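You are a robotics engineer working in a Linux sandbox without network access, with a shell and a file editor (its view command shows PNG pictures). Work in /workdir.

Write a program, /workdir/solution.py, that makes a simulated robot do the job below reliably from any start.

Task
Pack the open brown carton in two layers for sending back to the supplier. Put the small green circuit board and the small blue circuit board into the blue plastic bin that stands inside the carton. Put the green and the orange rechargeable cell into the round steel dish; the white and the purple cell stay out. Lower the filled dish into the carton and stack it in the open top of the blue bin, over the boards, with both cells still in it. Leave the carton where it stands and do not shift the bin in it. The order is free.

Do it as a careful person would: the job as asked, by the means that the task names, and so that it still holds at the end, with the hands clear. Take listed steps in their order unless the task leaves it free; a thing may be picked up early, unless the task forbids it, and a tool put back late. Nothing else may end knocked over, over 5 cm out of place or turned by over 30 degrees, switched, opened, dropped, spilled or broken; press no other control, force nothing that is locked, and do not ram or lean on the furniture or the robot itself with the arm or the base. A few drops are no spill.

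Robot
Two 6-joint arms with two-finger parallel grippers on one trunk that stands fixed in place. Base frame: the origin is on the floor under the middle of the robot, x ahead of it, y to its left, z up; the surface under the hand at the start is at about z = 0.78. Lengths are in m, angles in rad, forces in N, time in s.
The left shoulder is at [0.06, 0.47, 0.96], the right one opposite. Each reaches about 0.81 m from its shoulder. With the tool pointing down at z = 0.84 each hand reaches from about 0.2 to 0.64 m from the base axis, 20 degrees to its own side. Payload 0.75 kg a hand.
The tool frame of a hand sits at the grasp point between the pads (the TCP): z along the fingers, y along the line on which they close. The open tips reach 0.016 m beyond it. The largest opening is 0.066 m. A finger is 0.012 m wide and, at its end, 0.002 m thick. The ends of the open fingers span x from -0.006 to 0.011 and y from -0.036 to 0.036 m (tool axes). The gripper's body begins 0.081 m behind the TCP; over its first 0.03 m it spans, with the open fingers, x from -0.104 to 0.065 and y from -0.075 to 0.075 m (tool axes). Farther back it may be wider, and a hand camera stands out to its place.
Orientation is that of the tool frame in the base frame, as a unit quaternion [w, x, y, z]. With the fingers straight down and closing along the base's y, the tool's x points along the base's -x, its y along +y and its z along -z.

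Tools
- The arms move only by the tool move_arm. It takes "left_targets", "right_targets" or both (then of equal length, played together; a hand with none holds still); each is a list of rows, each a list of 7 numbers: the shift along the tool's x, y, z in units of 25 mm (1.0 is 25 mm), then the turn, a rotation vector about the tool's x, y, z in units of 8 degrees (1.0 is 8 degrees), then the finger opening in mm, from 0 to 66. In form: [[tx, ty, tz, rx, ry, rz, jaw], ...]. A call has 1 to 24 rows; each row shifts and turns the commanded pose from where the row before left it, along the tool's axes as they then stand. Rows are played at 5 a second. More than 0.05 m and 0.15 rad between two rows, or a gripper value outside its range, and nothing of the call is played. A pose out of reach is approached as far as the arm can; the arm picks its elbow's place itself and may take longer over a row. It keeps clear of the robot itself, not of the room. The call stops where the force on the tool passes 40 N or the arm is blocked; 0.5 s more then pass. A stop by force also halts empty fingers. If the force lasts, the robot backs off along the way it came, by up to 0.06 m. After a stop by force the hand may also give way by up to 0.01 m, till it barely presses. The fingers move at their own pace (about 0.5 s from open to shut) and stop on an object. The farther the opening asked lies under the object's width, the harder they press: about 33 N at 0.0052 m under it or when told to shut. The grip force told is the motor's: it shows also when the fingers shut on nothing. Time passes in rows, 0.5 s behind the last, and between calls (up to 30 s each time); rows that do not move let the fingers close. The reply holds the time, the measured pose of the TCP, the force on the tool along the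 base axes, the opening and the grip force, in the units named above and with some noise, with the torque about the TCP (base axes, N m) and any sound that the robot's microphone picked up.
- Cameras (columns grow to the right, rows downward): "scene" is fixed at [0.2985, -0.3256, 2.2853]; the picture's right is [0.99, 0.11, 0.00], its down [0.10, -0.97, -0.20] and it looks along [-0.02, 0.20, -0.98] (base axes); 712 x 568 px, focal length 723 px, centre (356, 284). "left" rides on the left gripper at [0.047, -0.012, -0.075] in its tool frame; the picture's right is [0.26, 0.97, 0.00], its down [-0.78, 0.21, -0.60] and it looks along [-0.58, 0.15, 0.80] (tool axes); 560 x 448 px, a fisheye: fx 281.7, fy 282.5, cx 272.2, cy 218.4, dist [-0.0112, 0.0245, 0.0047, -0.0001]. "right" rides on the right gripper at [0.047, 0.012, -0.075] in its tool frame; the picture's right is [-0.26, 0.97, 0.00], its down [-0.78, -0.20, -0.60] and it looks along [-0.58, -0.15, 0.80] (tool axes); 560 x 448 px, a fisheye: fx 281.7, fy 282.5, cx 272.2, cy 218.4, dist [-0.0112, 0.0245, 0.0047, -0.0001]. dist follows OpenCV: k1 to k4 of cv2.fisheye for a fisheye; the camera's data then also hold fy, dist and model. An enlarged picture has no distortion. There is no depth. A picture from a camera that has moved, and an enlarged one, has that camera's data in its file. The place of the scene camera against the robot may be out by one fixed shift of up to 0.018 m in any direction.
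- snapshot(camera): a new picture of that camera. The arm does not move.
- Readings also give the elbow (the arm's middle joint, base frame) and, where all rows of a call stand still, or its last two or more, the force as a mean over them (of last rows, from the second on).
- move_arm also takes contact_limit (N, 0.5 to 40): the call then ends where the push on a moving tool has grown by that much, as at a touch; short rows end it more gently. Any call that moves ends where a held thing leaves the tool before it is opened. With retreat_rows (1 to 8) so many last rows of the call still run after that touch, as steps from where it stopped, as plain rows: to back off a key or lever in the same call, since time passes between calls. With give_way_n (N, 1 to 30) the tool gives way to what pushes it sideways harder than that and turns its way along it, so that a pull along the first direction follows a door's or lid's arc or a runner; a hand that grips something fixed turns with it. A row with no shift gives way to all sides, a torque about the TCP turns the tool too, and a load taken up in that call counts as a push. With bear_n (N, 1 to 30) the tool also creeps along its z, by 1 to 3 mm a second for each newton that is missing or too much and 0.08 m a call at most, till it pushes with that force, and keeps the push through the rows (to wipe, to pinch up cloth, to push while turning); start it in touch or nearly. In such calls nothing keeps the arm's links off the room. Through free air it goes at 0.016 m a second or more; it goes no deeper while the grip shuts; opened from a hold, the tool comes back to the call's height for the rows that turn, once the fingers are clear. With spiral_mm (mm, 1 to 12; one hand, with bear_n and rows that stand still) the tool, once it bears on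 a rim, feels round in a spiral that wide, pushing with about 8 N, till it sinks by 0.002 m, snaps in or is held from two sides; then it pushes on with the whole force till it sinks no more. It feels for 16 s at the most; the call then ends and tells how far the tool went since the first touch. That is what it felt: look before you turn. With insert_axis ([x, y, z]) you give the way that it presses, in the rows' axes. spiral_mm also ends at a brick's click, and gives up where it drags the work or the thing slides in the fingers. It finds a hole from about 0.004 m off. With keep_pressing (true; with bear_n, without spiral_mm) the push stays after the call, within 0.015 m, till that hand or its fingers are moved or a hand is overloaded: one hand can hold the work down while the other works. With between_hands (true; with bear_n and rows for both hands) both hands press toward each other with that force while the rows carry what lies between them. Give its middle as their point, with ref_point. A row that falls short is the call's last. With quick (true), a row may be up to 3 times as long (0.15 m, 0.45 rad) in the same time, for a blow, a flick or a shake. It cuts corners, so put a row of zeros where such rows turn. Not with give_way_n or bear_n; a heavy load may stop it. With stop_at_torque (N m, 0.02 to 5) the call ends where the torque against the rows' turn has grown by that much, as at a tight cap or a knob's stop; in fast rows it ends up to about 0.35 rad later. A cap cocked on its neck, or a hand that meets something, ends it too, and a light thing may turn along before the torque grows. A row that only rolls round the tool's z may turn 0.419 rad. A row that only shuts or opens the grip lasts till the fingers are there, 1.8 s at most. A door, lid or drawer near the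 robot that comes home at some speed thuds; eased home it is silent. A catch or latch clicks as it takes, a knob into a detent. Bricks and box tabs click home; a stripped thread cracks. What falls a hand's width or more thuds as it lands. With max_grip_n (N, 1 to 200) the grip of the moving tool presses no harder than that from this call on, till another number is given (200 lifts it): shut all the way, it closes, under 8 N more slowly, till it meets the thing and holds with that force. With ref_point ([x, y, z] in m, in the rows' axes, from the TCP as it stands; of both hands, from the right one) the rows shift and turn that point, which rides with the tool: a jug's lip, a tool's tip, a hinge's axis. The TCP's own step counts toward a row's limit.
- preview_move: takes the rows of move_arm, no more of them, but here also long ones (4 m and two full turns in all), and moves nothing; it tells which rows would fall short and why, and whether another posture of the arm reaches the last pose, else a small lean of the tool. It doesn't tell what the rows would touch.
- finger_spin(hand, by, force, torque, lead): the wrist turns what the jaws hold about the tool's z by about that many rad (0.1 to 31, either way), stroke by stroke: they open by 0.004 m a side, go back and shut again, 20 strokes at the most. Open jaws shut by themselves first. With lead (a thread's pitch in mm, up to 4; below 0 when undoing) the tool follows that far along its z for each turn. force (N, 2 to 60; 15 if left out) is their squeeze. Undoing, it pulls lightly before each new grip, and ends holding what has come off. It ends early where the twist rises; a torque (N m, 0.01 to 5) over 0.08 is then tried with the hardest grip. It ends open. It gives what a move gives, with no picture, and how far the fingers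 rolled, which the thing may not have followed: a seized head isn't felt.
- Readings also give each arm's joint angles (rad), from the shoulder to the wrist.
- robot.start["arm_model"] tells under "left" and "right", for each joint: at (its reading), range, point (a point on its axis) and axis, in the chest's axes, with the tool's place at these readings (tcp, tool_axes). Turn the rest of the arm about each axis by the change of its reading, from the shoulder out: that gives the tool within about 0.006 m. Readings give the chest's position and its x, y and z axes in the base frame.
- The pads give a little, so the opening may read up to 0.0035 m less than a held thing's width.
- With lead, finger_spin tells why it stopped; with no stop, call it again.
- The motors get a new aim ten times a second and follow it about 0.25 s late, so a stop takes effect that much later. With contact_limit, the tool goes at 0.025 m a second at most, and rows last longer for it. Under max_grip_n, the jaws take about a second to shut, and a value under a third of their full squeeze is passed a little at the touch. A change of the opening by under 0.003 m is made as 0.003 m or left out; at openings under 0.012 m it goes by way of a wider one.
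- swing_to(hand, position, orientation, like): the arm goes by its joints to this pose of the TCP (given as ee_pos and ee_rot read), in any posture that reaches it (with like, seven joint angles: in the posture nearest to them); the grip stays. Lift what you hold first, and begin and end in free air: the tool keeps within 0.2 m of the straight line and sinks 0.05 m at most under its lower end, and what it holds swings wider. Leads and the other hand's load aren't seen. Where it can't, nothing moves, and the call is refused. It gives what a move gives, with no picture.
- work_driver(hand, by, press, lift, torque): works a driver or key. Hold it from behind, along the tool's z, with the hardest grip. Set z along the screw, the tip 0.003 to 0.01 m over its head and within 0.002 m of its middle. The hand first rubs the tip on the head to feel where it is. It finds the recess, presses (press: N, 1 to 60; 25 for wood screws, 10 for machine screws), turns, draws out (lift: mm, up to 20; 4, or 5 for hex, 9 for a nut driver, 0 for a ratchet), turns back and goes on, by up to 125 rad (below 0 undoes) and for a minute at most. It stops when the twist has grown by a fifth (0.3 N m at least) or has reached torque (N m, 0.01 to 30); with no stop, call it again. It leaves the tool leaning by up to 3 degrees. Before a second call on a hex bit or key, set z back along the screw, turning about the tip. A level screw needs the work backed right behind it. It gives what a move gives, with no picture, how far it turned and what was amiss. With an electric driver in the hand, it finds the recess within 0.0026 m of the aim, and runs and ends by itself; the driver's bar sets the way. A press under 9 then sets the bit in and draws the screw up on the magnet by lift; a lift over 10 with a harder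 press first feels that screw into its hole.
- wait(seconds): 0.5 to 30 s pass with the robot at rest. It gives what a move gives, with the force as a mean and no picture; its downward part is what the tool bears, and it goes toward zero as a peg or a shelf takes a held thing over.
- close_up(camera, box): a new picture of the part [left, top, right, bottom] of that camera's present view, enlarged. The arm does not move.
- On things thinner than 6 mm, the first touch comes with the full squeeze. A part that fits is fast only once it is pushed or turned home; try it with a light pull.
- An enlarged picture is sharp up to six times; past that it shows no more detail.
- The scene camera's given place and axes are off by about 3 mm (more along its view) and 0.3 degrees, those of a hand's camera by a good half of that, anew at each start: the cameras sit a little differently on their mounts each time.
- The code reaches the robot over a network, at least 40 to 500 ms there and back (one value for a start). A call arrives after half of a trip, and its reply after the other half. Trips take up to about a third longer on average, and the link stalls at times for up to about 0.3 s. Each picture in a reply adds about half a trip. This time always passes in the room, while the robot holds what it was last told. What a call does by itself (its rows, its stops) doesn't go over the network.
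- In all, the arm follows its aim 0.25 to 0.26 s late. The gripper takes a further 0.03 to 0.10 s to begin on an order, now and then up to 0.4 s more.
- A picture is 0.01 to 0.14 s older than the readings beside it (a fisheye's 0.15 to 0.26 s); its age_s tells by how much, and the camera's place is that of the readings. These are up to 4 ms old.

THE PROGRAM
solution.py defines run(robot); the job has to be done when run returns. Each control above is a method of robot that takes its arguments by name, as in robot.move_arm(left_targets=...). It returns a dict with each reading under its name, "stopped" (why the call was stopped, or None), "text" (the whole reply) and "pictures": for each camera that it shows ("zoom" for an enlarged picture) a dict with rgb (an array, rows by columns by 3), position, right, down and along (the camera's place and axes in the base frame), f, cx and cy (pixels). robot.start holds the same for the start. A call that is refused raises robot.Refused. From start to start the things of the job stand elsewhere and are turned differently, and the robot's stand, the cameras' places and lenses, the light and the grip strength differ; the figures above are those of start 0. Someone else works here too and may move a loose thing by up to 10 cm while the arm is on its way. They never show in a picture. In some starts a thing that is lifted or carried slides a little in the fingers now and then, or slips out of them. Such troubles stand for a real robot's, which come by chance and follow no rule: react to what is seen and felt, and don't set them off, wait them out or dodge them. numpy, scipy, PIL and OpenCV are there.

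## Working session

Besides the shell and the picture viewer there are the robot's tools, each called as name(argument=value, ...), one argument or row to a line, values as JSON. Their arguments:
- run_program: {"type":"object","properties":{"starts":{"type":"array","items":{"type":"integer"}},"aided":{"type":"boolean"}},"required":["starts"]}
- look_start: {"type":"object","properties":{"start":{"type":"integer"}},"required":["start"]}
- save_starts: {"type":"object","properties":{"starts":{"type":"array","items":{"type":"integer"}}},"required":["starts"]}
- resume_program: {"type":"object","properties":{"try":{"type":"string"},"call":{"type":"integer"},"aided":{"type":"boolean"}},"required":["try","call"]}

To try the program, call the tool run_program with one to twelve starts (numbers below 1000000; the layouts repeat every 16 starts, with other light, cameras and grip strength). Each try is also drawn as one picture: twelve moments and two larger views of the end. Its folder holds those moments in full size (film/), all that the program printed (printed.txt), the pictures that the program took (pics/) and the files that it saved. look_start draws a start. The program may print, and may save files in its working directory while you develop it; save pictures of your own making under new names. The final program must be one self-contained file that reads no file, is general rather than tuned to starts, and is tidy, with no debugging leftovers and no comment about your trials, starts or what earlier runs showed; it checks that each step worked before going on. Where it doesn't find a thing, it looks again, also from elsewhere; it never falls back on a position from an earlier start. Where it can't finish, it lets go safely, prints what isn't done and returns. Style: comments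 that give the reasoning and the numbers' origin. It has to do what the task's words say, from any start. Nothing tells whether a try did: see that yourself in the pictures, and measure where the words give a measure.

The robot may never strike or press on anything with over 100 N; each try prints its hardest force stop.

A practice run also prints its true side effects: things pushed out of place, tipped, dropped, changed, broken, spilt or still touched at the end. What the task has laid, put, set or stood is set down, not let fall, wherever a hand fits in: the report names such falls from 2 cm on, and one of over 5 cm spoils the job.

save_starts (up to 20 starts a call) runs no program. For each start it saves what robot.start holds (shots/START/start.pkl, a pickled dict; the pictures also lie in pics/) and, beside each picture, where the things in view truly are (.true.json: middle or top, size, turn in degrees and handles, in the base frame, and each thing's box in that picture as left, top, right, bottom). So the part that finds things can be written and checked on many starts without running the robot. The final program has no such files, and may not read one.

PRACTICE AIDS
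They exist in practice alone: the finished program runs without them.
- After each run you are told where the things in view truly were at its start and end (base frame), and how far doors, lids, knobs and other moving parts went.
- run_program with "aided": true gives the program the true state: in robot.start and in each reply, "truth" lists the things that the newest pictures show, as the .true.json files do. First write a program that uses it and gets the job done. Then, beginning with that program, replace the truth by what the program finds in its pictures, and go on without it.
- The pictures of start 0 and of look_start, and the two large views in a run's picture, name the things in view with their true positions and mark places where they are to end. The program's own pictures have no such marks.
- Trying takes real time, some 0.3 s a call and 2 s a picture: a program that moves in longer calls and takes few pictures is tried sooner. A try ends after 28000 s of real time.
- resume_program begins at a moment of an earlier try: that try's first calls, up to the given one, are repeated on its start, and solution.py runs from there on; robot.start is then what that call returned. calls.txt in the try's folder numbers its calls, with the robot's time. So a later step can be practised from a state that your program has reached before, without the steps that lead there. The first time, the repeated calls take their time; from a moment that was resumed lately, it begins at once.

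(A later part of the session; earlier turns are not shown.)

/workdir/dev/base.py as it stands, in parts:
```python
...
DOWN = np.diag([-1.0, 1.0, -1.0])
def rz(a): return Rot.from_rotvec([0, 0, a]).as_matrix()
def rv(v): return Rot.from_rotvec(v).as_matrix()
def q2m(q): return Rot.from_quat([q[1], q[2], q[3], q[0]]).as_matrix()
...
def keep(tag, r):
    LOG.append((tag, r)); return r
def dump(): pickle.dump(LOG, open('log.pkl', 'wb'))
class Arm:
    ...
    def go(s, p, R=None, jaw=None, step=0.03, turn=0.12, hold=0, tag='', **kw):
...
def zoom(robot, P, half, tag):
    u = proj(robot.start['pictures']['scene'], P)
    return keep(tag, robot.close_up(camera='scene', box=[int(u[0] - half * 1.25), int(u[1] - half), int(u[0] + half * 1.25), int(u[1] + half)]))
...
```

run_program(
  starts=[0],
  aided=true,
)

```text
start 0: the program ran to its end; ended at 43 s after 32 calls; force stops 0; side effects: none; picture: runs/002_start0/film.png
truly, at the start (base frame, m): green relay board middle [0.314, 0.347, 0.791], turned -4.0 degrees; repair bin middle [0.34, -0.001, 0.846], turned -86.0 degrees; burnt blue relay board middle [0.329, 0.251, 0.791], turned -24.0 degrees; green rechargeable cell middle [0.43, -0.322, 0.787], turned 18.0 degrees; screw dish top [0.271, -0.313, 0.794], turned -88.0 degrees; orange rechargeable cell middle [0.44, -0.437, 0.787], turned 31.0 degrees; steel parts dish middle [0.271, -0.313, 0.801], turned -88.0 degrees; open carton middle [0.34, 0.0, 0.87], turned -3.0 degrees; large blue capacitor middle [0.53, 0.17, 0.822], turned -90.0 degrees; power transistor middle [0.506, 0.02, 0.782], turned -90.0 degrees; yellow capacitor discharger middle [0.541, 0.085, 0.788], turned -90.0 degrees; white rechargeable cell middle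 [0.58, -0.29, 0.787], turned -90.0 degrees; flux brush middle [0.495, -0.453, 0.784], turned -90.0 degrees; power transistor middle [0.536, 0.02, 0.782], turned -90.0 degrees; purple rechargeable cell middle [0.58, -0.33, 0.787], turned -90.0 degrees; power transistor middle [0.566, 0.02, 0.782], turned -90.0 degrees
truly, at the end (base frame, m): green relay board middle [0.314, 0.347, 0.791], turned -4.0 degrees; repair bin middle [0.34, -0.001, 0.846], turned -86.0 degrees; burnt blue relay board middle [0.329, 0.251, 0.791], turned -24.0 degrees; green rechargeable cell middle [0.43, -0.322, 0.787], turned 18.0 degrees; screw dish top [0.271, -0.313, 0.794], turned -88.0 degrees; orange rechargeable cell middle [0.44, -0.437, 0.787], turned 31.0 degrees; steel parts dish middle [0.271, -0.313, 0.801], turned -88.0 degrees; open carton middle [0.34, 0.0, 0.87], turned -3.0 degrees; power transistor middle [0.506, 0.02, 0.782], turned -90.0 degrees; yellow capacitor discharger middle [0.541, 0.085, 0.788], turned -90.0 degrees; power transistor middle [0.536, 0.02, 0.782], turned -90.0 degrees; large blue capacitor middle [0.53, 0.17, 0.822], turned -90.0 degrees; fresh carbon filter cassette middle [0.55, -0.07, 0.787], turned -90.0 degrees; power transistor middle [0.566, 0.02, 0.782], turned -90.0 degrees; test fan rotor middle [0.65, 0.105, 0.793], turned to 0.0 degrees (shut 0.0, open 360.0); spare cooling fan middle [0.65, 0.105, 0.792], turned -90.0 degrees
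truly, parts that move: multimeter dial turns from 0 (shut) to 120 (open) degrees: 0 at the start, 0 to 0 on the way, 0 at the end; test fan rotor turns from 0 (shut) to 360 (open) degrees: 0 at the start, 0 to 0 on the way, 0 at the end
the tool's z of", 'chest position', 'chest axes', 'truth', 'pictures']
away left t=6.3 cmd [0.25 0.55 1.05] err [-1.8 -4.4  1. ] rot [-0.8  -0.69  0.11] F [-0.8, -1.6, 6.1] open 0.0659 0.1 stop None []
away right t=9.1 cmd [ 0.25 -0.55  1.05] err [ 1.2  0.7 -1.8] rot [0.8  0.34 0.23] F [5.7, -2.1, 6.9] open 0.0659 0.1 stop None []
g1.00 left t=12.3 cmd [0.314 0.347 1.   ] err [-3.2  0.6  0.9] rot [-0.69  0.11 -0.11] F [-9.7, 6.4, -2.8] open 0.0659 0.2 stop None []
g0.92 left t=13.9 cmd [0.314 0.347 0.92 ] err [ 1.7 -2.1  3.7] rot [-1.03 -0.69  0.  ] F [1.7, 0.5, 7.3] open 0.0659 0.0 stop None []
g0.87 left t=15.4 cmd [0.314 0.347 0.87 ] err [ 2.8 -3.5  3.4] rot [-0.92 -0.69  0.  ] F [1.3, -0.8, 6.9] open 0.0659 0.0 stop None []
g0.84 left t=16.9 cmd [0.314 0.347 0.84 ] err [ 3.7 -4.1  4.1] rot [-0.92 -0.69 -0.11] F [1.0, -1.4, 9.0] open 0.0659 0.0 stop None []
b0.92 left t=19.1 cmd [0.329 0.251 0.92 ] err [-2.3  1.1  4.2] rot [-0.69 -0.34  0.  ] F [-9.2, 8.9, -2.7] open 0.0659 0.0 stop None []
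b0.86 left t=20.7 cmd [0.329 0.251 0.86 ] err [ 1.8 -2.1  8. ] rot [-0.92 -0.57  0.  ] F [2.0, -0.2, 6.4] open 0.0659 0.1 stop None []
up left t=23.0 cmd [0.314 0.347 1.06 ] err [ 0. -1. -9.] rot [ 0.11  1.15 -0.11] F [1.0, -1.6, -7.7] open 0.0659 0.1 stop None []
d1.00 right t=25.8 cmd [ 0.28  -0.313  1.   ] err [-4.6 -3.7 -1.6] rot [0.   0.23 0.  ] F [-7.1, -7.7, -2.8] open 0.0659 0.0 stop None []
d0.92 right t=27.4 cmd [ 0.28  -0.313  0.92 ] err [ 1.3 -0.1  3.6] rot [ 0.46 -0.46  0.11] F [0.5, 1.0, 6.1] open 0.0659 0.1 stop None []
d0.87 right t=28.7 cmd [ 0.28  -0.313  0.87 ] err [2.1 0.  3.3] rot [ 0.46 -0.57  0.11] F [1.7, -0.1, 7.2] open 0.0659 0.0 stop None []
up right t=30.7 cmd [ 0.28  -0.313  1.06 ] err [-1.1  0.4 -7.5] rot [-0.57  0.92  0.  ] F [2.2, -0.3, -8.0] open 0.0659 0.1 stop None []
bin left t=33.9 cmd [0.34 0.03 1.06] err [ 1.7 -1.1  3. ] rot [-0.11 -0.11 -0.11] F [-10.5, 18.8, -9.1] open 0.0659 0.0 stop None []
bin left t=35.5 cmd [0.34 0.02 1.  ] err [  3.1  -1.8 -14.5] rot [ 1.26  0.8  -0.11] F [18.2, -27.9, 7.4] open 0.0659 0.0 stop None []
bin left t=39.3 cmd [0.34 0.02 1.  ] err [  1.5  -0.6 -11.5] rot [1.3  0.81 0.16] F [-2.5, 3.5, -7.5] open 0.0659 0.0 stop None []
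bin left t=42.7 cmd [0.34 0.02 1.  ] err [  1.8  -0.4 -13.8] rot [1.44 0.69 0.18] F [5.1, -7.7, -2.3] open 0.0659 0.1 stop None []
left hand would fall short: row 1, 2 (row 1: the arm is stretched; short by 0.223 m and 0.0 rad; no clear posture reaches the last pose from here)
```

```bash
cd /workdir/runs/002_start0; ls . pics | tr '\n' ' '; head -c 3500 printed.txt; echo; head -20 calls.txt | cut -c1-200
```

```text
.: calls.txt film film.png log.pkl pics printed.txt solution.py  pics: 000_left.json 000_left.png 000_right.json 000_right.png 000_scene.json 000_scene.png 007_scene.json 007_scene.png 008_zoom.json 008_zoom.png 009_zoom.json 009_zoom.png 010_zoom.json 010_zoom.png 011_zoom.json 011_zoom.png 013_left.json 013_left.png 015_left.json 015_left.png 018_left.json 018_left.png 020_left.json 020_left.png 021_zoom.json 021_zoom.png 025_zoom.json 025_zoom.png <class 'list'> [{'name': 'green relay board', 'centre': [0.314, 0.347, 0.791], 'size': [0.09, 0.06, 0.022], 'yaw': -4.0, 'tilt': 0, 'foot_top_z': [0.78, 0.802]}, {'name': 'repair bin', 'centre': [0.34, -0.001, 0.846], 'size': [0.15, 0.235, 0.125], 'yaw': -86.0, 'tilt': 0, 'foot_top_z': [0.784, 0.909], 'handles': [[0.226, -0.009, 0.849]]}, {'name': 'burnt blue relay board', 'centre': [0.329, 0.251, 0.791], 'size': [0.09, 0.06, 0.022], 'yaw': -24.0, 'tilt': 0, 'foot_top_z': [0.78, 0.802]}, {'name': 'green rechargeable cell', 'centre': [0.43, -0.322, 0.787], 'size': [0.014, 0.05, 0.014], 'yaw': 18.0, 'tilt': 0,
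zero left t=0.8 cmd [0.2845 0.0598 1.0956] err [-0.1  0.1  0.1] rot [0. 0. 0.] F [-2.9, 7.3, -5.3] open 0.0659 0.1 stop None []
zero left t=1.6 cmd [0.2845 0.0598 1.0956] err [-0.1  0.1  0.1] rot [0. 0. 0.] F [-3.8, 6.3, -5.6] open 0.0659 0.1 stop None []
zero left t=2.3 cmd [0.2845 0.0598 1.0956] err [-0.1  0.1  0.2] rot [0. 0. 0.] F [-3.1, 6.5, -4.3] open 0.0659 0.0 stop None []
clock: 2.3
left_ee_pos: [0.2844, 0.0599, 1.0958]
left_ee_rot: [-0.003, 0.0, 1.0, 0.005]
left_wrist_force: [-3.1, 6.5, -4.3]
left_mean force: [-2.77, 5.54, -4.77]
left_torque: [-0.38, -0.11, 0.02]
left_opening: 0.0659
left_grasp_force: 0.0
left_joint angles: [1.07, 0.45, 0.0, 0.81, 0.0, 1.892, 1.07]
left_elbow: [0.148, 0.308, 1.204]
right_ee_pos: [0.3268, -0.2611, 1.0973]
right_ee_rot: [-0.004, 0.0, 1.0, -0.001]
right_wrist_force: [-0.9, -1.2, -1.0]
right_mean force: [-1.4, -0.92, -1.2]
right_torque: [0.03, 0.05, 0.02]
right_opening: 0.0659
right_grasp_force: 0.0
right_joint angles: [0.661, -0.056, 0.0, 1.513, 0.005, 1.695, 0.661]
right_elbow: [0.0929, -0.4442, 1.263]
left joints allow a turn about the tool's z of: [4.014, -1.92]
chest position: [-0.0, -0.0, 0.96]
chest axes: [[1.0, 0.0, 0.0], [0.0, 1.0, 0.0], [0.0, 0.0, 1.0]]
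['stopped', 'text', 'clock', 'left_ee_pos', 'left_ee_rot', 'left_wrist_force', 'left_mean force', 'left_torque', 'left_opening', 'left_grasp_force', 'left_joint angles', 'left_elbow', 'right_ee_pos', 'right_ee_rot', 'right_wrist_force', 'right_mean force', 'right_torque', 'right_opening', 'right_grasp_force', 'right_joint angles', 'right_elbow', "left joints allow a turn about the tool's z of", 'chest position', 'chest axes', 'truth', 'pictures']
away left t=6.3 cmd [0.25 0.55 1.05] err [-1.8 -4.4  1. ] rot [-0.8  -0.69  0.11] F [-0.8, -1.6, 6.1] open 0.0659 0.1 stop None []
away right t=9.1 cmd [ 0.25 -0.55  1.05] err [ 1.2  0.7 -1.8] rot [0.8  0.34 0.23] F [5.7, -2.1, 6.9] open 0.0659 0.1 stop None []
g1.00 left t=12.3 cmd [0.314 0.347 1.   ] err [-3.2  0.6  0.9] rot [-0.69  0.11 -0.11] F [-9.7, 6.4, -2.8] open 0.0659 0.2 stop None []
g0.92 left t=13.9 cmd [0.314 0.347 0.92 ] err [ 1.7 -2.1  3.7] rot [-1.03 -0.69  0.  ] F [1.7, 0.5, 7.3] open 0.0659 0.0 stop None []
g0.87 left t=15.4 cmd [0.314 0.347 0.87 ] err [ 2.8 -3.5  3.4] rot [-0.92 -0.69  0.  ] F [1.3, -0.8, 6.9] open 0.0659 0.0 stop None []
g0.84 left t=16.9 cmd [0.314 0.347 0.84 ] err [ 3.7 -4.1  4.1] rot [-0.92 -0.69 -0.11] F [1.0, -1.4, 9.0] open 0.0659 0.0 stop None []
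b0.92 left t=19.1 cmd [0.329 0.251 0.92 ] err [-2.3  1.1  4.2] rot [-0.69 -0.34  0.  ] F [-9.2, 8.9, -2.7] open 0.0659 0.0 stop None []
b0.86 left t=20.7 cmd [0.329 0.251 0.86 ] err [ 1.8 -2.1  8. ] rot [-0.92 -0.57  0.  ] F [2.0, -0.2, 6.4] open 0.0659 0.1 stop None []
up left t=23.0 cmd [0.314 0.347 1.06 ] err [ 0. -1. -9.] rot [ 0.11  1.15 -0.11] F [1.0, -1.6, -7.7] open 0.0659 0.1 stop None []
d1.00 ri
1 0.8 s move_arm
2 1.6 s move_arm
3 2.3 s move_arm
4 6.3 s move_arm
5 9.1 s move_arm
6 9.2 s snapshot
7 9.3 s close_up
8 9.4 s close_up
9 9.5 s close_up
10 9.6 s close_up
11 12.3 s move_arm
12 12.3 s snapshot
13 13.9 s move_arm
14 14.0 s snapshot
15 15.4 s move_arm
16 15.5 s snapshot
17 16.9 s move_arm
18 17.0 s snapshot
19 17.1 s close_up
20 19.1 s move_arm
```

```bash
cd /workdir; cat > dev/mont.py <<'EOF'
import sys
from PIL import Image
def mont(files, out, cols, w=None):
    ims=[Image.open(f).convert('RGB') for f in files]
    if w: ims=[i.resize((w,int(i.height*w/i.width)),Image.LANCZOS) for i in ims]
    W=max(i.width for i in ims); H=max(i.height for i in ims)
    M=Image.new('RGB',(W*cols,H*((len(ims)+cols-1)//cols)))
    for k,i in enumerate(ims): M.paste(i,((k%cols)*W,(k//cols)*H))
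    M.save(out)
if __name__=='__main__':
    mont(sys.argv[4:], sys.argv[1], int(sys.argv[2]), int(sys.argv[3]))
EOF
cd runs/002_start0/pics; python3 ../../../dev/mont.py /tmp/m0.png 2 0 008_zoom.png 009_zoom.png 010_zoom.png 011_zoom.png;  python3 ../../../dev/mont.py /tmp/m1.png 3 560 013_left.png 015_left.png 018_left.png 020_left.png 021_zoom.png 025_zoom.png; cat 021_zoom.json 008_zoom.json
```

```text
{"position": [0.2697, 0.3315, 0.919], "right": [-0.2538, 0.9671, -0.0173], "down": [0.7685, 0.2124, 0.6036], "along": [0.5874, 0.1399, -0.7971], "f": 493.0, "cx": 272.4, "cy": 480.2, "age_s": 0.227}{"position": [0.2985, -0.3256, 2.2853], "right": [0.9943, 0.1062, 0.0], "down": [0.104, -0.9738, -0.2022], "along": [-0.0215, 0.201, -0.9793], "f": 2566.7, "cx": 221.1, "cy": 344.4, "age_s": 0.067}
```

View /tmp/m0.png

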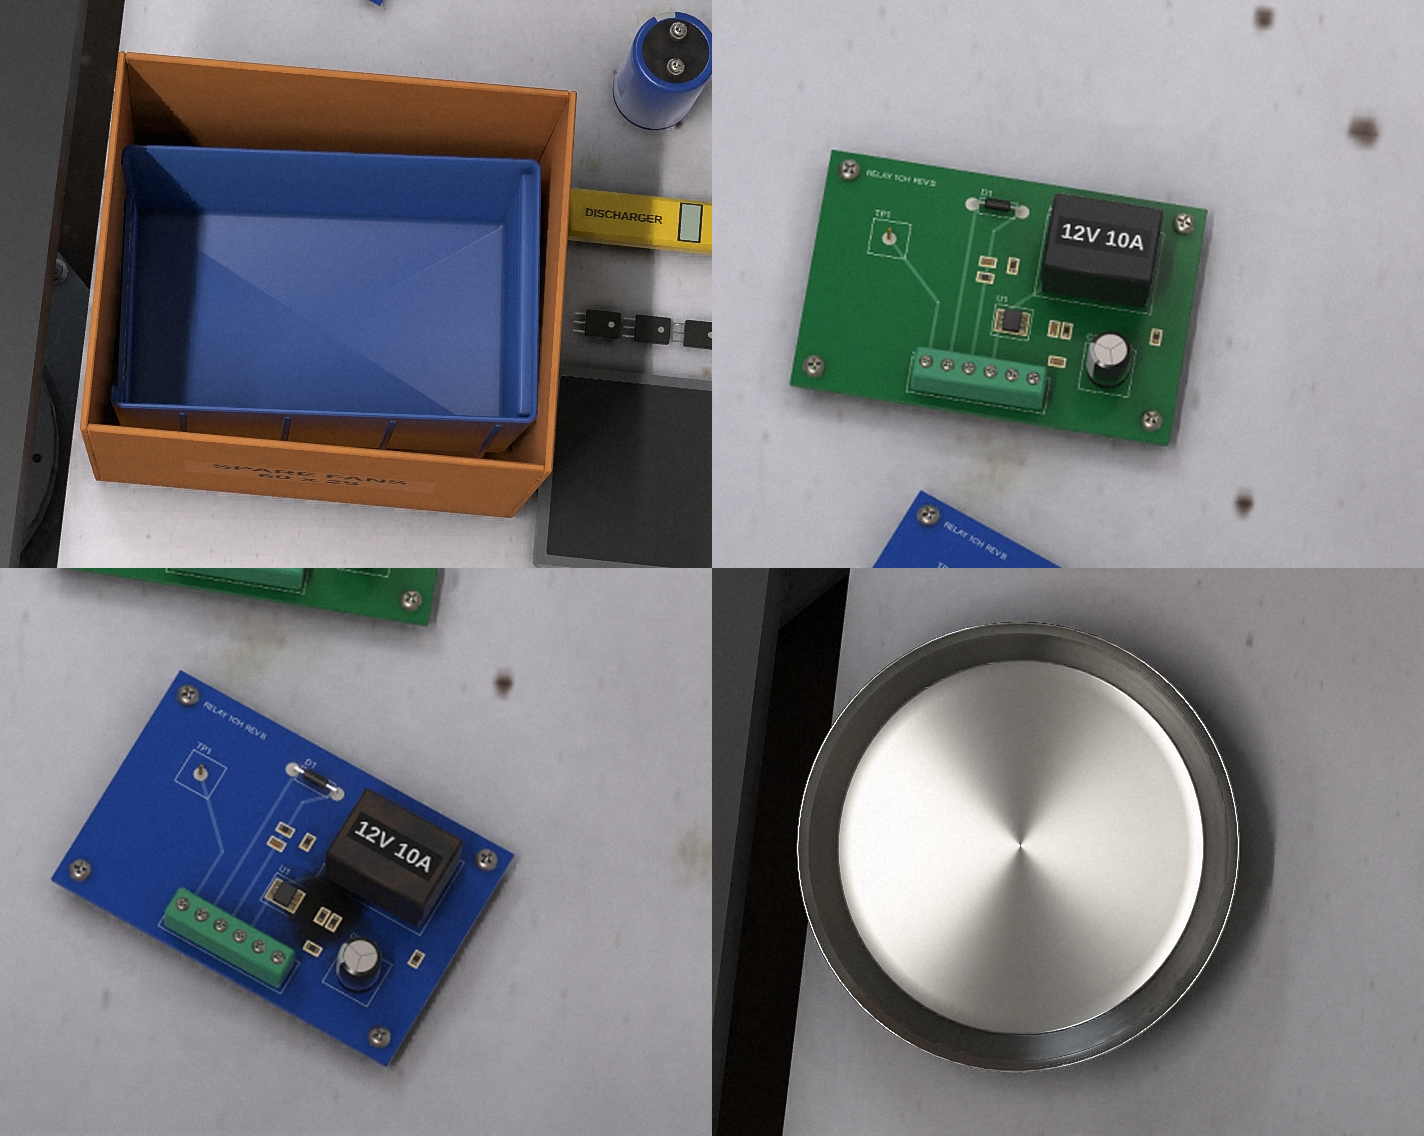

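View /tmp/m1.png

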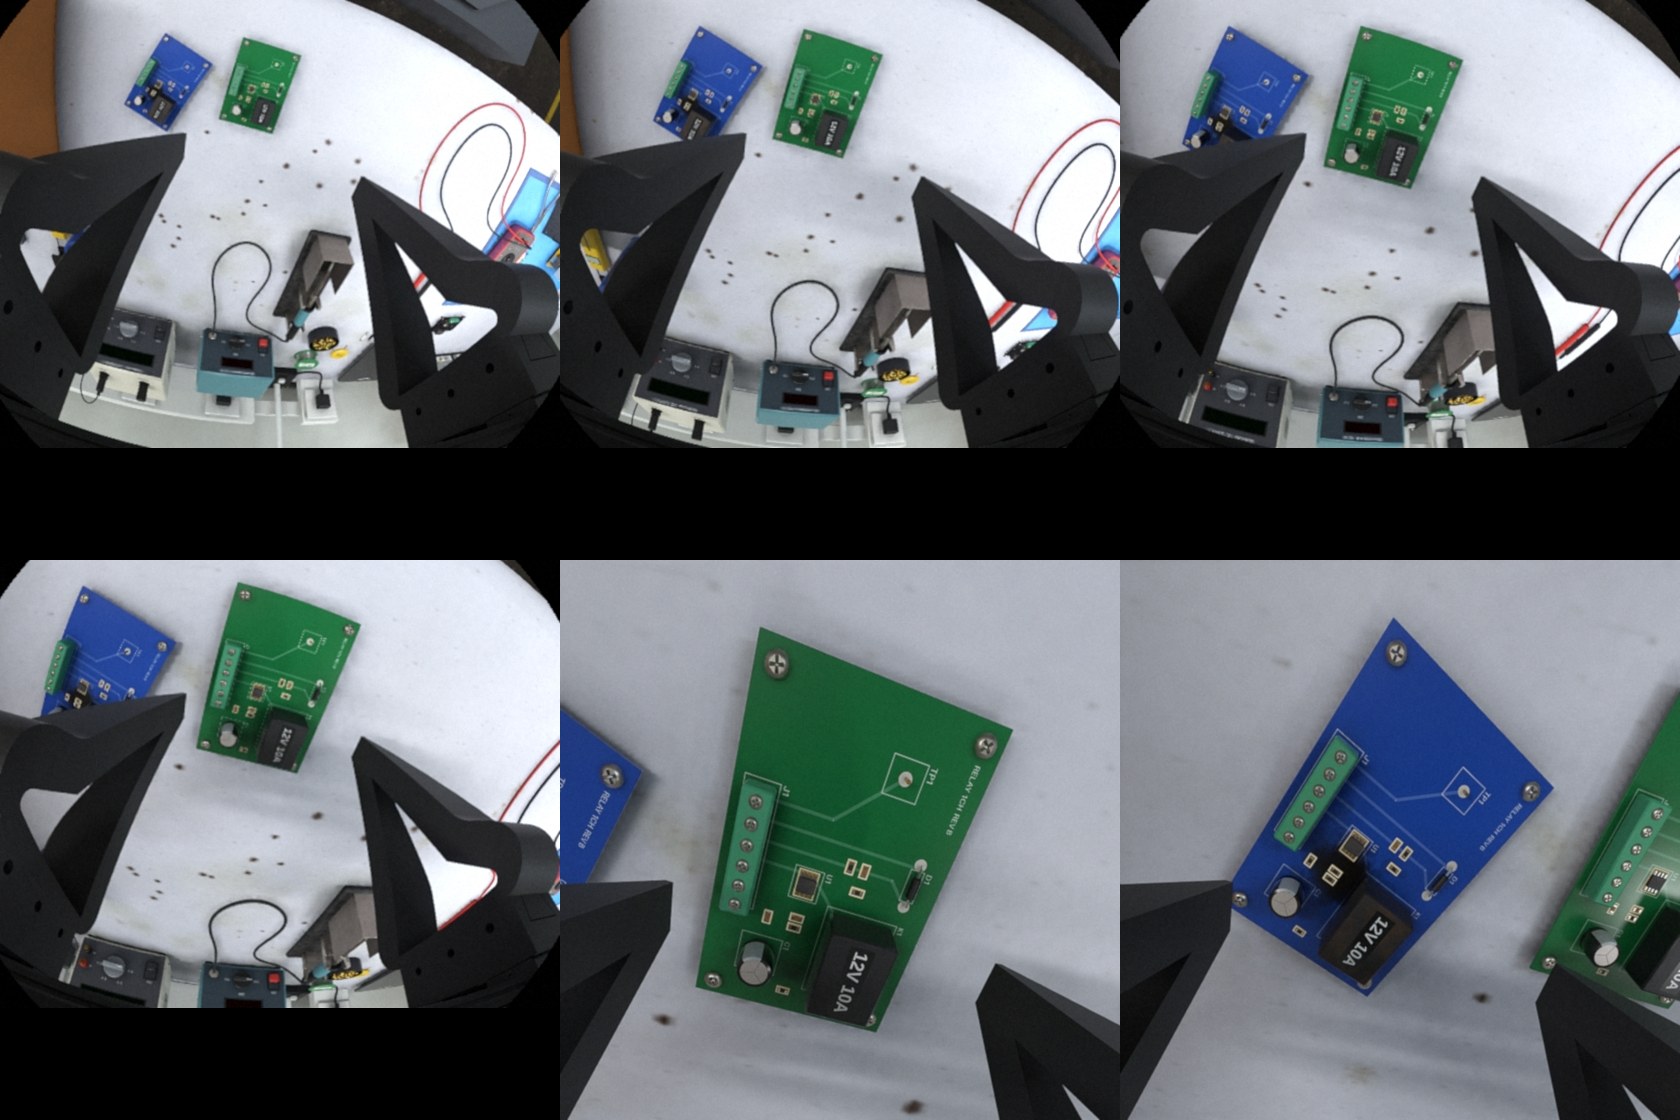

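```bash
cd /workdir && cat > dev/e2.py <<'EOF'
def run(robot):
    keep('start', robot.start)
    L, R = Arm(robot, 'left'), Arm(robot, 'right')
    try:
        R.go([0.25, -0.5, 1.08], DOWN, tag='away')
        L.go([0.3, 0.35, 1.1], DOWN, tag='away')
        H = rv([0, -np.pi / 2, 0]) @ DOWN
        P = np.array([0.52, 0.30, 1.12])
        sc = robot.start['pictures']['scene']['position']
        v = sc - P; a = np.arctan2(-v[1], v[2])
        for roll, jaw in ((0, 66), (0, 0), (90, 0), (180, 30)):
            L.go(P, rv([a, 0, 0]) @ H @ rz(np.radians(roll)), jaw=jaw, hold=4, tag='H%d' % roll)
            zoom(robot, P - [0.09, 0, 0], 75, 'grip')
        L.go(P, H, jaw=66)
        # low side views
        L.go([0.3, 0.35, 1.05], DOWN)
        T = rz(-np.pi / 2) @ rv([0, -0.5, 0]) @ DOWN
        L.go([0.32, 0.43, 0.95], T)
        L.go([0.32, 0.41, 0.83], T, hold=2)
        keep('s', robot.snapshot(camera='left'))
        keep('zl', robot.close_up(camera='left', box=[160, 60, 400, 300]))
        L.go([0.32, 0.43, 1.05], T)
        L.go([0.25, 0.05, 1.04], DOWN, hold=2)
        keep('zl', robot.close_up(camera='left', box=[60, 0, 440, 300]))
        L.go([0.3, 0.3, 1.08], DOWN, hold=2)
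        T = rz(np.pi / 2) @ rv([0, -0.6, 0]) @ DOWN
        R.go([0.28, -0.47, 1.0], T)
        R.go([0.28, -0.42, 0.83], T, hold=2)
        keep('s', robot.snapshot(camera='right'))
        keep('zl', robot.close_up(camera='right', box=[140, 60, 440, 330]))
        R.go([0.28, -0.42, 1.05], T)
        T = rz(np.pi * 0.8) @ rv([0, -0.25, 0]) @ DOWN
        R.go([0.37, -0.07, 1.03], T, hold=2)
        keep('zl', robot.close_up(camera='right', box=[100, 0, 460, 300]))
    finally:
        dump()
EOF
cat dev/base.py dev/e2.py > solution.py
```

```text
(no output)
```

run_program(
  starts=[0],
  aided=true,
)

```text
start 0: the program ran to its end; ended at 48 s after 27 calls; force stops 0; side effects: none; picture: runs/003_start0/film.png
truly, at the start (base frame, m): green relay board middle [0.314, 0.347, 0.791], turned -4.0 degrees; repair bin middle [0.34, -0.001, 0.846], turned -86.0 degrees; burnt blue relay board middle [0.329, 0.251, 0.791], turned -24.0 degrees; green rechargeable cell middle [0.43, -0.322, 0.787], turned 18.0 degrees; screw dish top [0.271, -0.313, 0.794], turned -88.0 degrees; orange rechargeable cell middle [0.44, -0.437, 0.787], turned 31.0 degrees; steel parts dish middle [0.271, -0.313, 0.801], turned -88.0 degrees; open carton middle [0.34, 0.0, 0.87], turned -3.0 degrees; large blue capacitor middle [0.53, 0.17, 0.822], turned -90.0 degrees; power transistor middle [0.506, 0.02, 0.782], turned -90.0 degrees; yellow capacitor discharger middle [0.541, 0.085, 0.788], turned -90.0 degrees; white rechargeable cell middle [0.58, -0.29, 0.787], turned -90.0 degrees; flux brush middle [0.495, -0.453, 0.784], turned -90.0 degrees; power transistor middle [0.536, 0.02, 0.782], turned -90.0 degrees; purple rechargeable cell middle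 [0.58, -0.33, 0.787], turned -90.0 degrees; power transistor middle [0.566, 0.02, 0.782], turned -90.0 degrees
truly, at the end (base frame, m): green relay board middle [0.314, 0.347, 0.791], turned -4.0 degrees; repair bin middle [0.34, -0.001, 0.846], turned -86.0 degrees; burnt blue relay board middle [0.329, 0.251, 0.791], turned -24.0 degrees; green rechargeable cell middle [0.43, -0.322, 0.787], turned 18.0 degrees; screw dish top [0.281, -0.336, 0.794], turned -86.0 degrees; orange rechargeable cell middle [0.44, -0.437, 0.787], turned 31.0 degrees; steel parts dish middle [0.281, -0.336, 0.801], turned -86.0 degrees; open carton middle [0.34, 0.0, 0.87], turned -3.0 degrees; power transistor middle [0.506, 0.02, 0.782], turned -90.0 degrees; fresh carbon filter cassette middle [0.55, -0.07, 0.787], turned -90.0 degrees; power transistor middle [0.536, 0.02, 0.782], turned -90.0 degrees; yellow capacitor discharger middle [0.541, 0.085, 0.788], turned -90.0 degrees; power transistor middle [0.566, 0.02, 0.782], turned -90.0 degrees; large blue capacitor middle [0.53, 0.17, 0.822], turned -90.0 degrees; soldering iron middle [0.586, 0.49, 0.823], turned -90.0 degrees; red probe lead middle [0.337, 0.684, 0.787]
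truly, parts that move: voltage dial turns from 0 (shut) to 180 (open) degrees: 0 at the start, 0 to 0 on the way, 0 at the end; power supply switch slides from 0 (shut) to 12 (open) mm: -0 at the start, -0 to -0 on the way, -0 at the end; test fan rotor turns from 0 (shut) to 360 (open) degrees: 0 at the start, 0 to 0 on the way, 0 at the end
away right t=2.4 cmd [ 0.25 -0.5   1.08] err [ 3.2 -0.3 -1.4] rot [0.57 0.11 0.11] F [10.4, -1.2, 5.6] open 0.0659 0.1 stop None []
away left t=5.0 cmd [0.3  0.35 1.1 ] err [ 3.   1.6 -2.3] rot [-0.34  0.57 -0.11] F [12.7, -6.3, 6.6] open 0.0659 0.0 stop None []
H0 left t=9.1 cmd [0.52 0.3  1.12] err [-3.  -0.8  6.5] rot [-1.32 -0.37 -0.18] F [0.6, 0.0, 6.5] open 0.0659 0.0 stop None []
H0 left t=11.2 cmd [0.52 0.3  1.12] err [-2.2  0.6  5.6] rot [-1.08 -0.24 -0.06] F [0.4, 0.2, 5.9] open 0.0 25.6 stop None []
H90 left t=15.5 cmd [0.52 0.3  1.12] err [-2.1  1.9  3.4] rot [-1.27 -0.03  0.11] F [-3.5, 4.3, 3.6] open 0.0 25.7 stop None []
H180 left t=20.2 cmd [0.52 0.3  1.12] err [-1.7  1.6  2.1] rot [-1.4  -0.04 -0.18] F [0.5, -1.7, 3.0] open 0.0301 0.2 stop None []
 left t=24.3 cmd [0.52 0.3  1.12] err [-1.3  2.   2.8] rot [-48.96  -0.42  -0.84] F [2.6, -1.6, 6.2] open 0.0659 0.1 stop None []
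 left t=26.1 cmd [0.3  0.35 1.05] err [134.2 -56.2  31.7] rot [-43.5  -50.83  22.6 ] F [13.1, -7.7, -0.3] open 0.0659 0.1 stop None []
 left t=26.9 cmd [0.32 0.43 0.95] err [ 114.6 -135.7  131.4] rot [-56.29  17.28  93.44] F [11.6, -3.8, 4.9] open 0.0659 0.1 stop None []
 left t=27.9 cmd [0.32 0.41 0.83] err [ 123.  -128.1  244.3] rot [-56.6   16.39  93.41] F [-10.2, 6.6, -1.2] open 0.0659 0.0 stop None []
 left t=30.3 cmd [0.32 0.43 1.05] err [ 29.6 -30.4 130.6] rot [-56.11  17.29  94.26] F [4.6, -4.3, -8.3] open 0.0659 0.0 stop None []
 left t=33.0 cmd [0.25 0.05 1.04] err [315.3 395.1 257.2] rot [-55.08 -10.69  70.22] F [-11.3, -3.5, -8.4] open 0.0659 0.0 stop None []
 left t=36.0 cmd [0.3  0.3  1.08] err [ 83.6 216.7  37.5] rot [-54.74  -9.55  70.78] F [13.1, 5.5, 4.1] open 0.0659 0.1 stop None []
 right t=39.4 cmd [ 0.28 -0.47  1.  ] err [ 1.3 -1.1  3.6] rot [ 0.01 -0.95 -0.21] F [0.3, 0.2, 3.7] open 0.0659 0.1 stop None []
 right t=41.6 cmd [ 0.28 -0.42  0.83] err [5.3 1.1 3.4] rot [ 0.26 -0.85 -0.26] F [3.5, -4.0, 5.0] open 0.0659 0.0 stop None []
 right t=44.0 cmd [ 0.28 -0.42  1.05] err [-0.8  2.  -5.3] rot [ 0.67  0.74 -0.2 ] F [1.9, 0.4, -8.8] open 0.0659 0.0 stop None []
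 right t=47.6 cmd [ 0.37 -0.07  1.03] err [ 0.  -3.2  0.3] rot [-0.23  0.02 -0.37] F [-17.6, -17.6, -9.9] open 0.0659 0.0 stop None []
```

```bash
cd /workdir; cat > dev/a2.py <<'EOF'
exec(open('/workdir/dev/base.py').read())
log=pickle.load(open('/workdir/runs/003_start0/log.pkl','rb'))
tiles=[]
for tag,r in log:
    if tag=='grip':
        pic=r['pictures']['zoom']; p=np.array(r['left_ee_pos']); R=q2m(r['left_ee_rot'])
        # plane through the tool's z axis, square to the view
        v=R.T@(pic['position']-p); ax=1 if abs(v[0])>abs(v[1]) else 0
        s=0.0004
        zz,ww=np.meshgrid(np.arange(-0.2,0.04,s),np.arange(-0.13,0.13,s))
        P=np.zeros(zz.shape+(3,)); P[...,2]=zz; P[...,ax]=ww
        d=P@R.T+p-pic['position']
        u=pic['cx']+pic['f']*(d@pic['right'])/(d@pic['along']); w=pic['cy']+pic['f']*(d@pic['down'])/(d@pic['along'])
        im=cv2.remap(pic['rgb'],u.astype('f4'),w.astype('f4'),cv2.INTER_LINEAR)
        im=(255*(im/255.)**0.6).astype('u1')
        for z in np.arange(-0.2,0.04,0.02):
            c=int(round((z+0.2)/s)); im[::4,c]=(255,0,0); cv2.putText(im,'%d'%round(z*1000),(c+2,12),0,0.35,(200,0,0),1)
        for z in np.arange(-0.12,0.13,0.02):
            c=int(round((z+0.13)/s)); im[c,::4]=(255,0,0); cv2.putText(im,'%s%d'%('xy'[ax],round(z*1000)),(560,c-2),0,0.35,(200,0,0),1)
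        tiles.append(im)
cv2.imwrite('/tmp/m0.png',np.vstack([np.hstack(tiles[:2]),np.hstack(tiles[2:])])[...,::-1])
EOF
python3 dev/a2.py; cd runs/003_start0/pics; ls *.png | tr '\n' ' '; python3 ../../../dev/mont.py /tmp/m1.png 2 0 $(ls *zoom.png | tail -2)
```

```text
000_left.png 000_right.png 000_scene.png 005_zoom.png 007_zoom.png 010_zoom.png 012_zoom.png 018_left.png 019_zoom.png 023_zoom.png 029_right.png 030_zoom.png 034_zoom.png Traceback (most recent call last):
  File "/workdir/dev/a2.py", line 6, in <module>
    pic=r['pictures']['zoom']; p=np.array(r['left_ee_pos']); R=q2m(r['left_ee_rot'])
                                          ~^^^^^^^^^^^^^^^
KeyError: 'left_ee_pos'
```

View /tmp/m0.png

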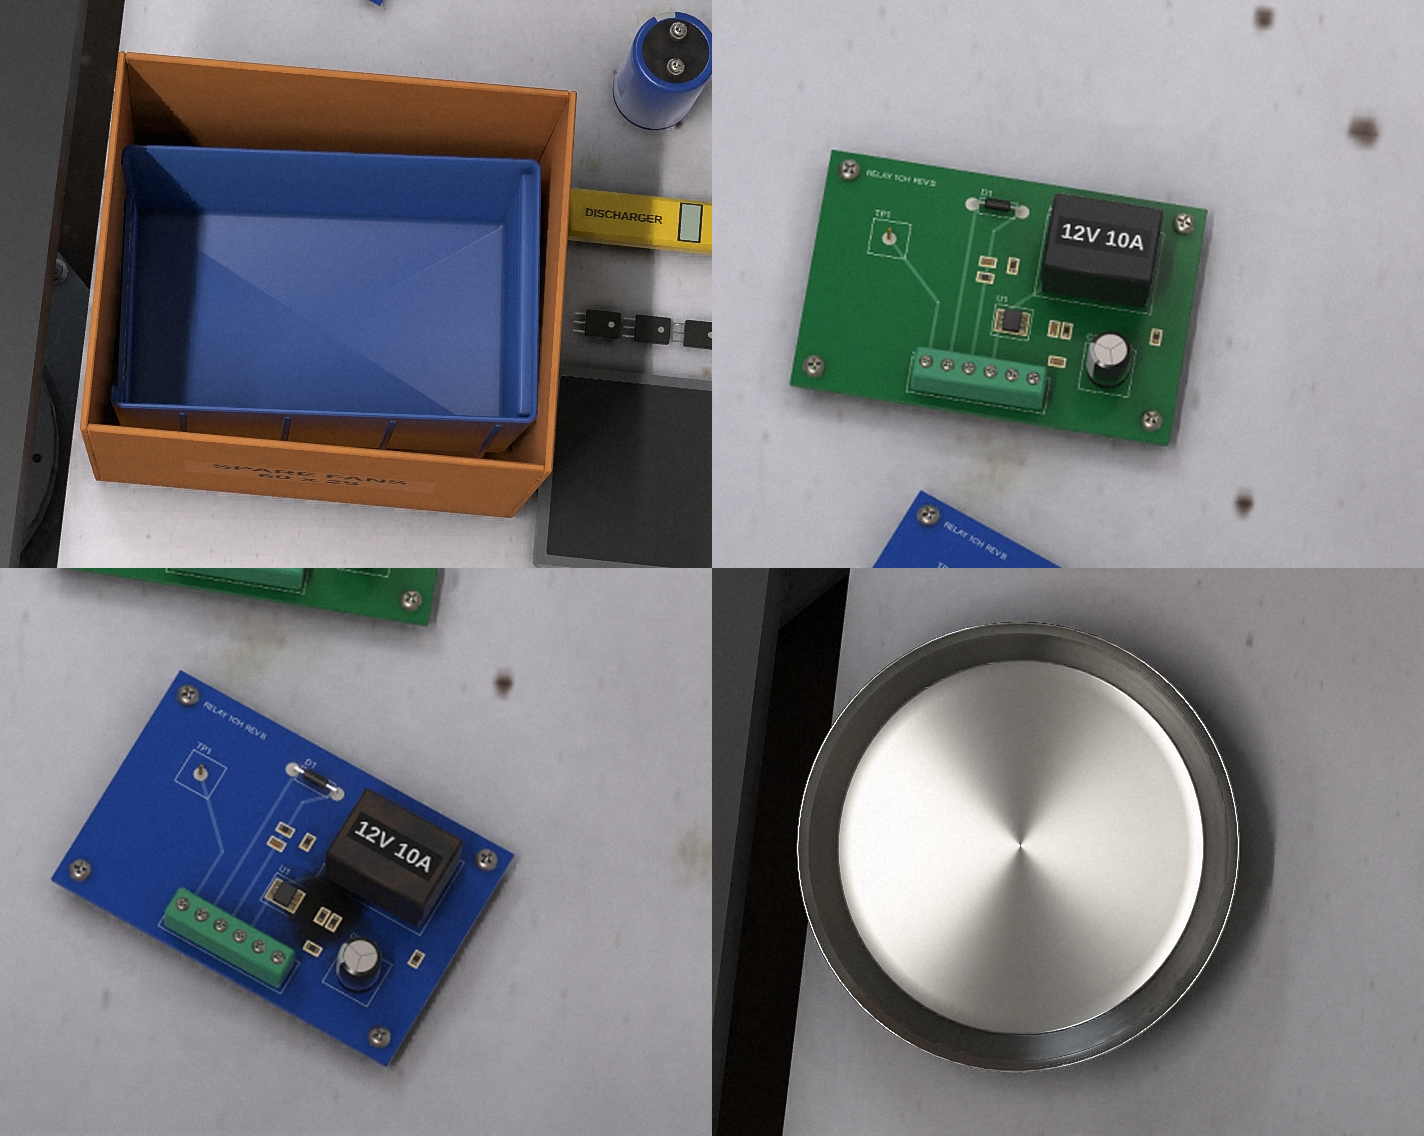

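View /tmp/m1.png

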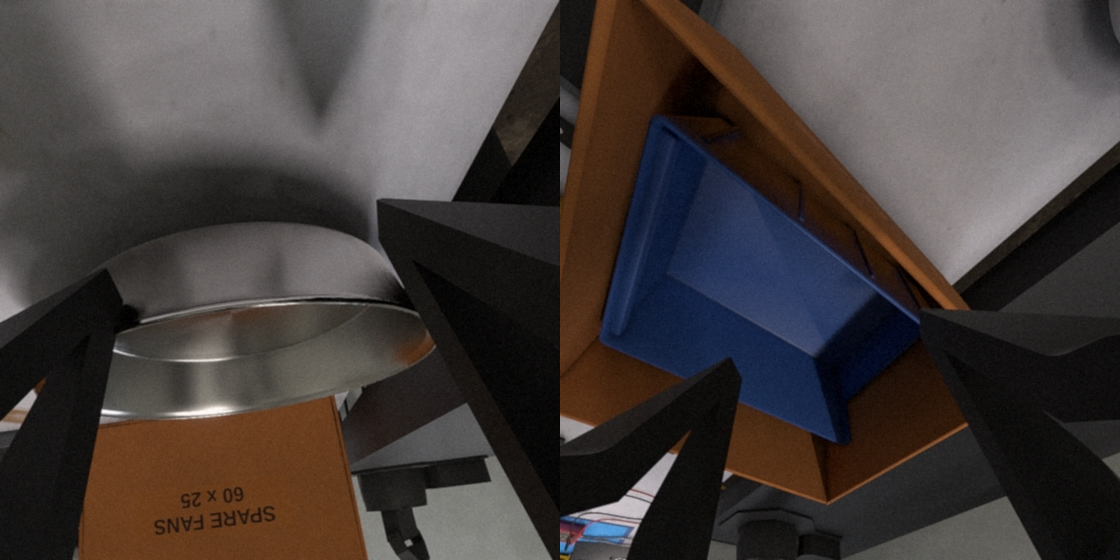

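```bash
cd /workdir; sed -i "s/    if tag=='grip':/    if 'left_ee_pos' in r: last=r\n    if tag=='grip':/; s/p=np.array(r\['left_ee_pos'\]); R=q2m(r\['left_ee_rot'\])/p=np.array(last['left_ee_pos']); R=q2m(last['left_ee_rot'])/" dev/a2.py; python3 dev/a2.py && echo ok
```

```text
ok
```

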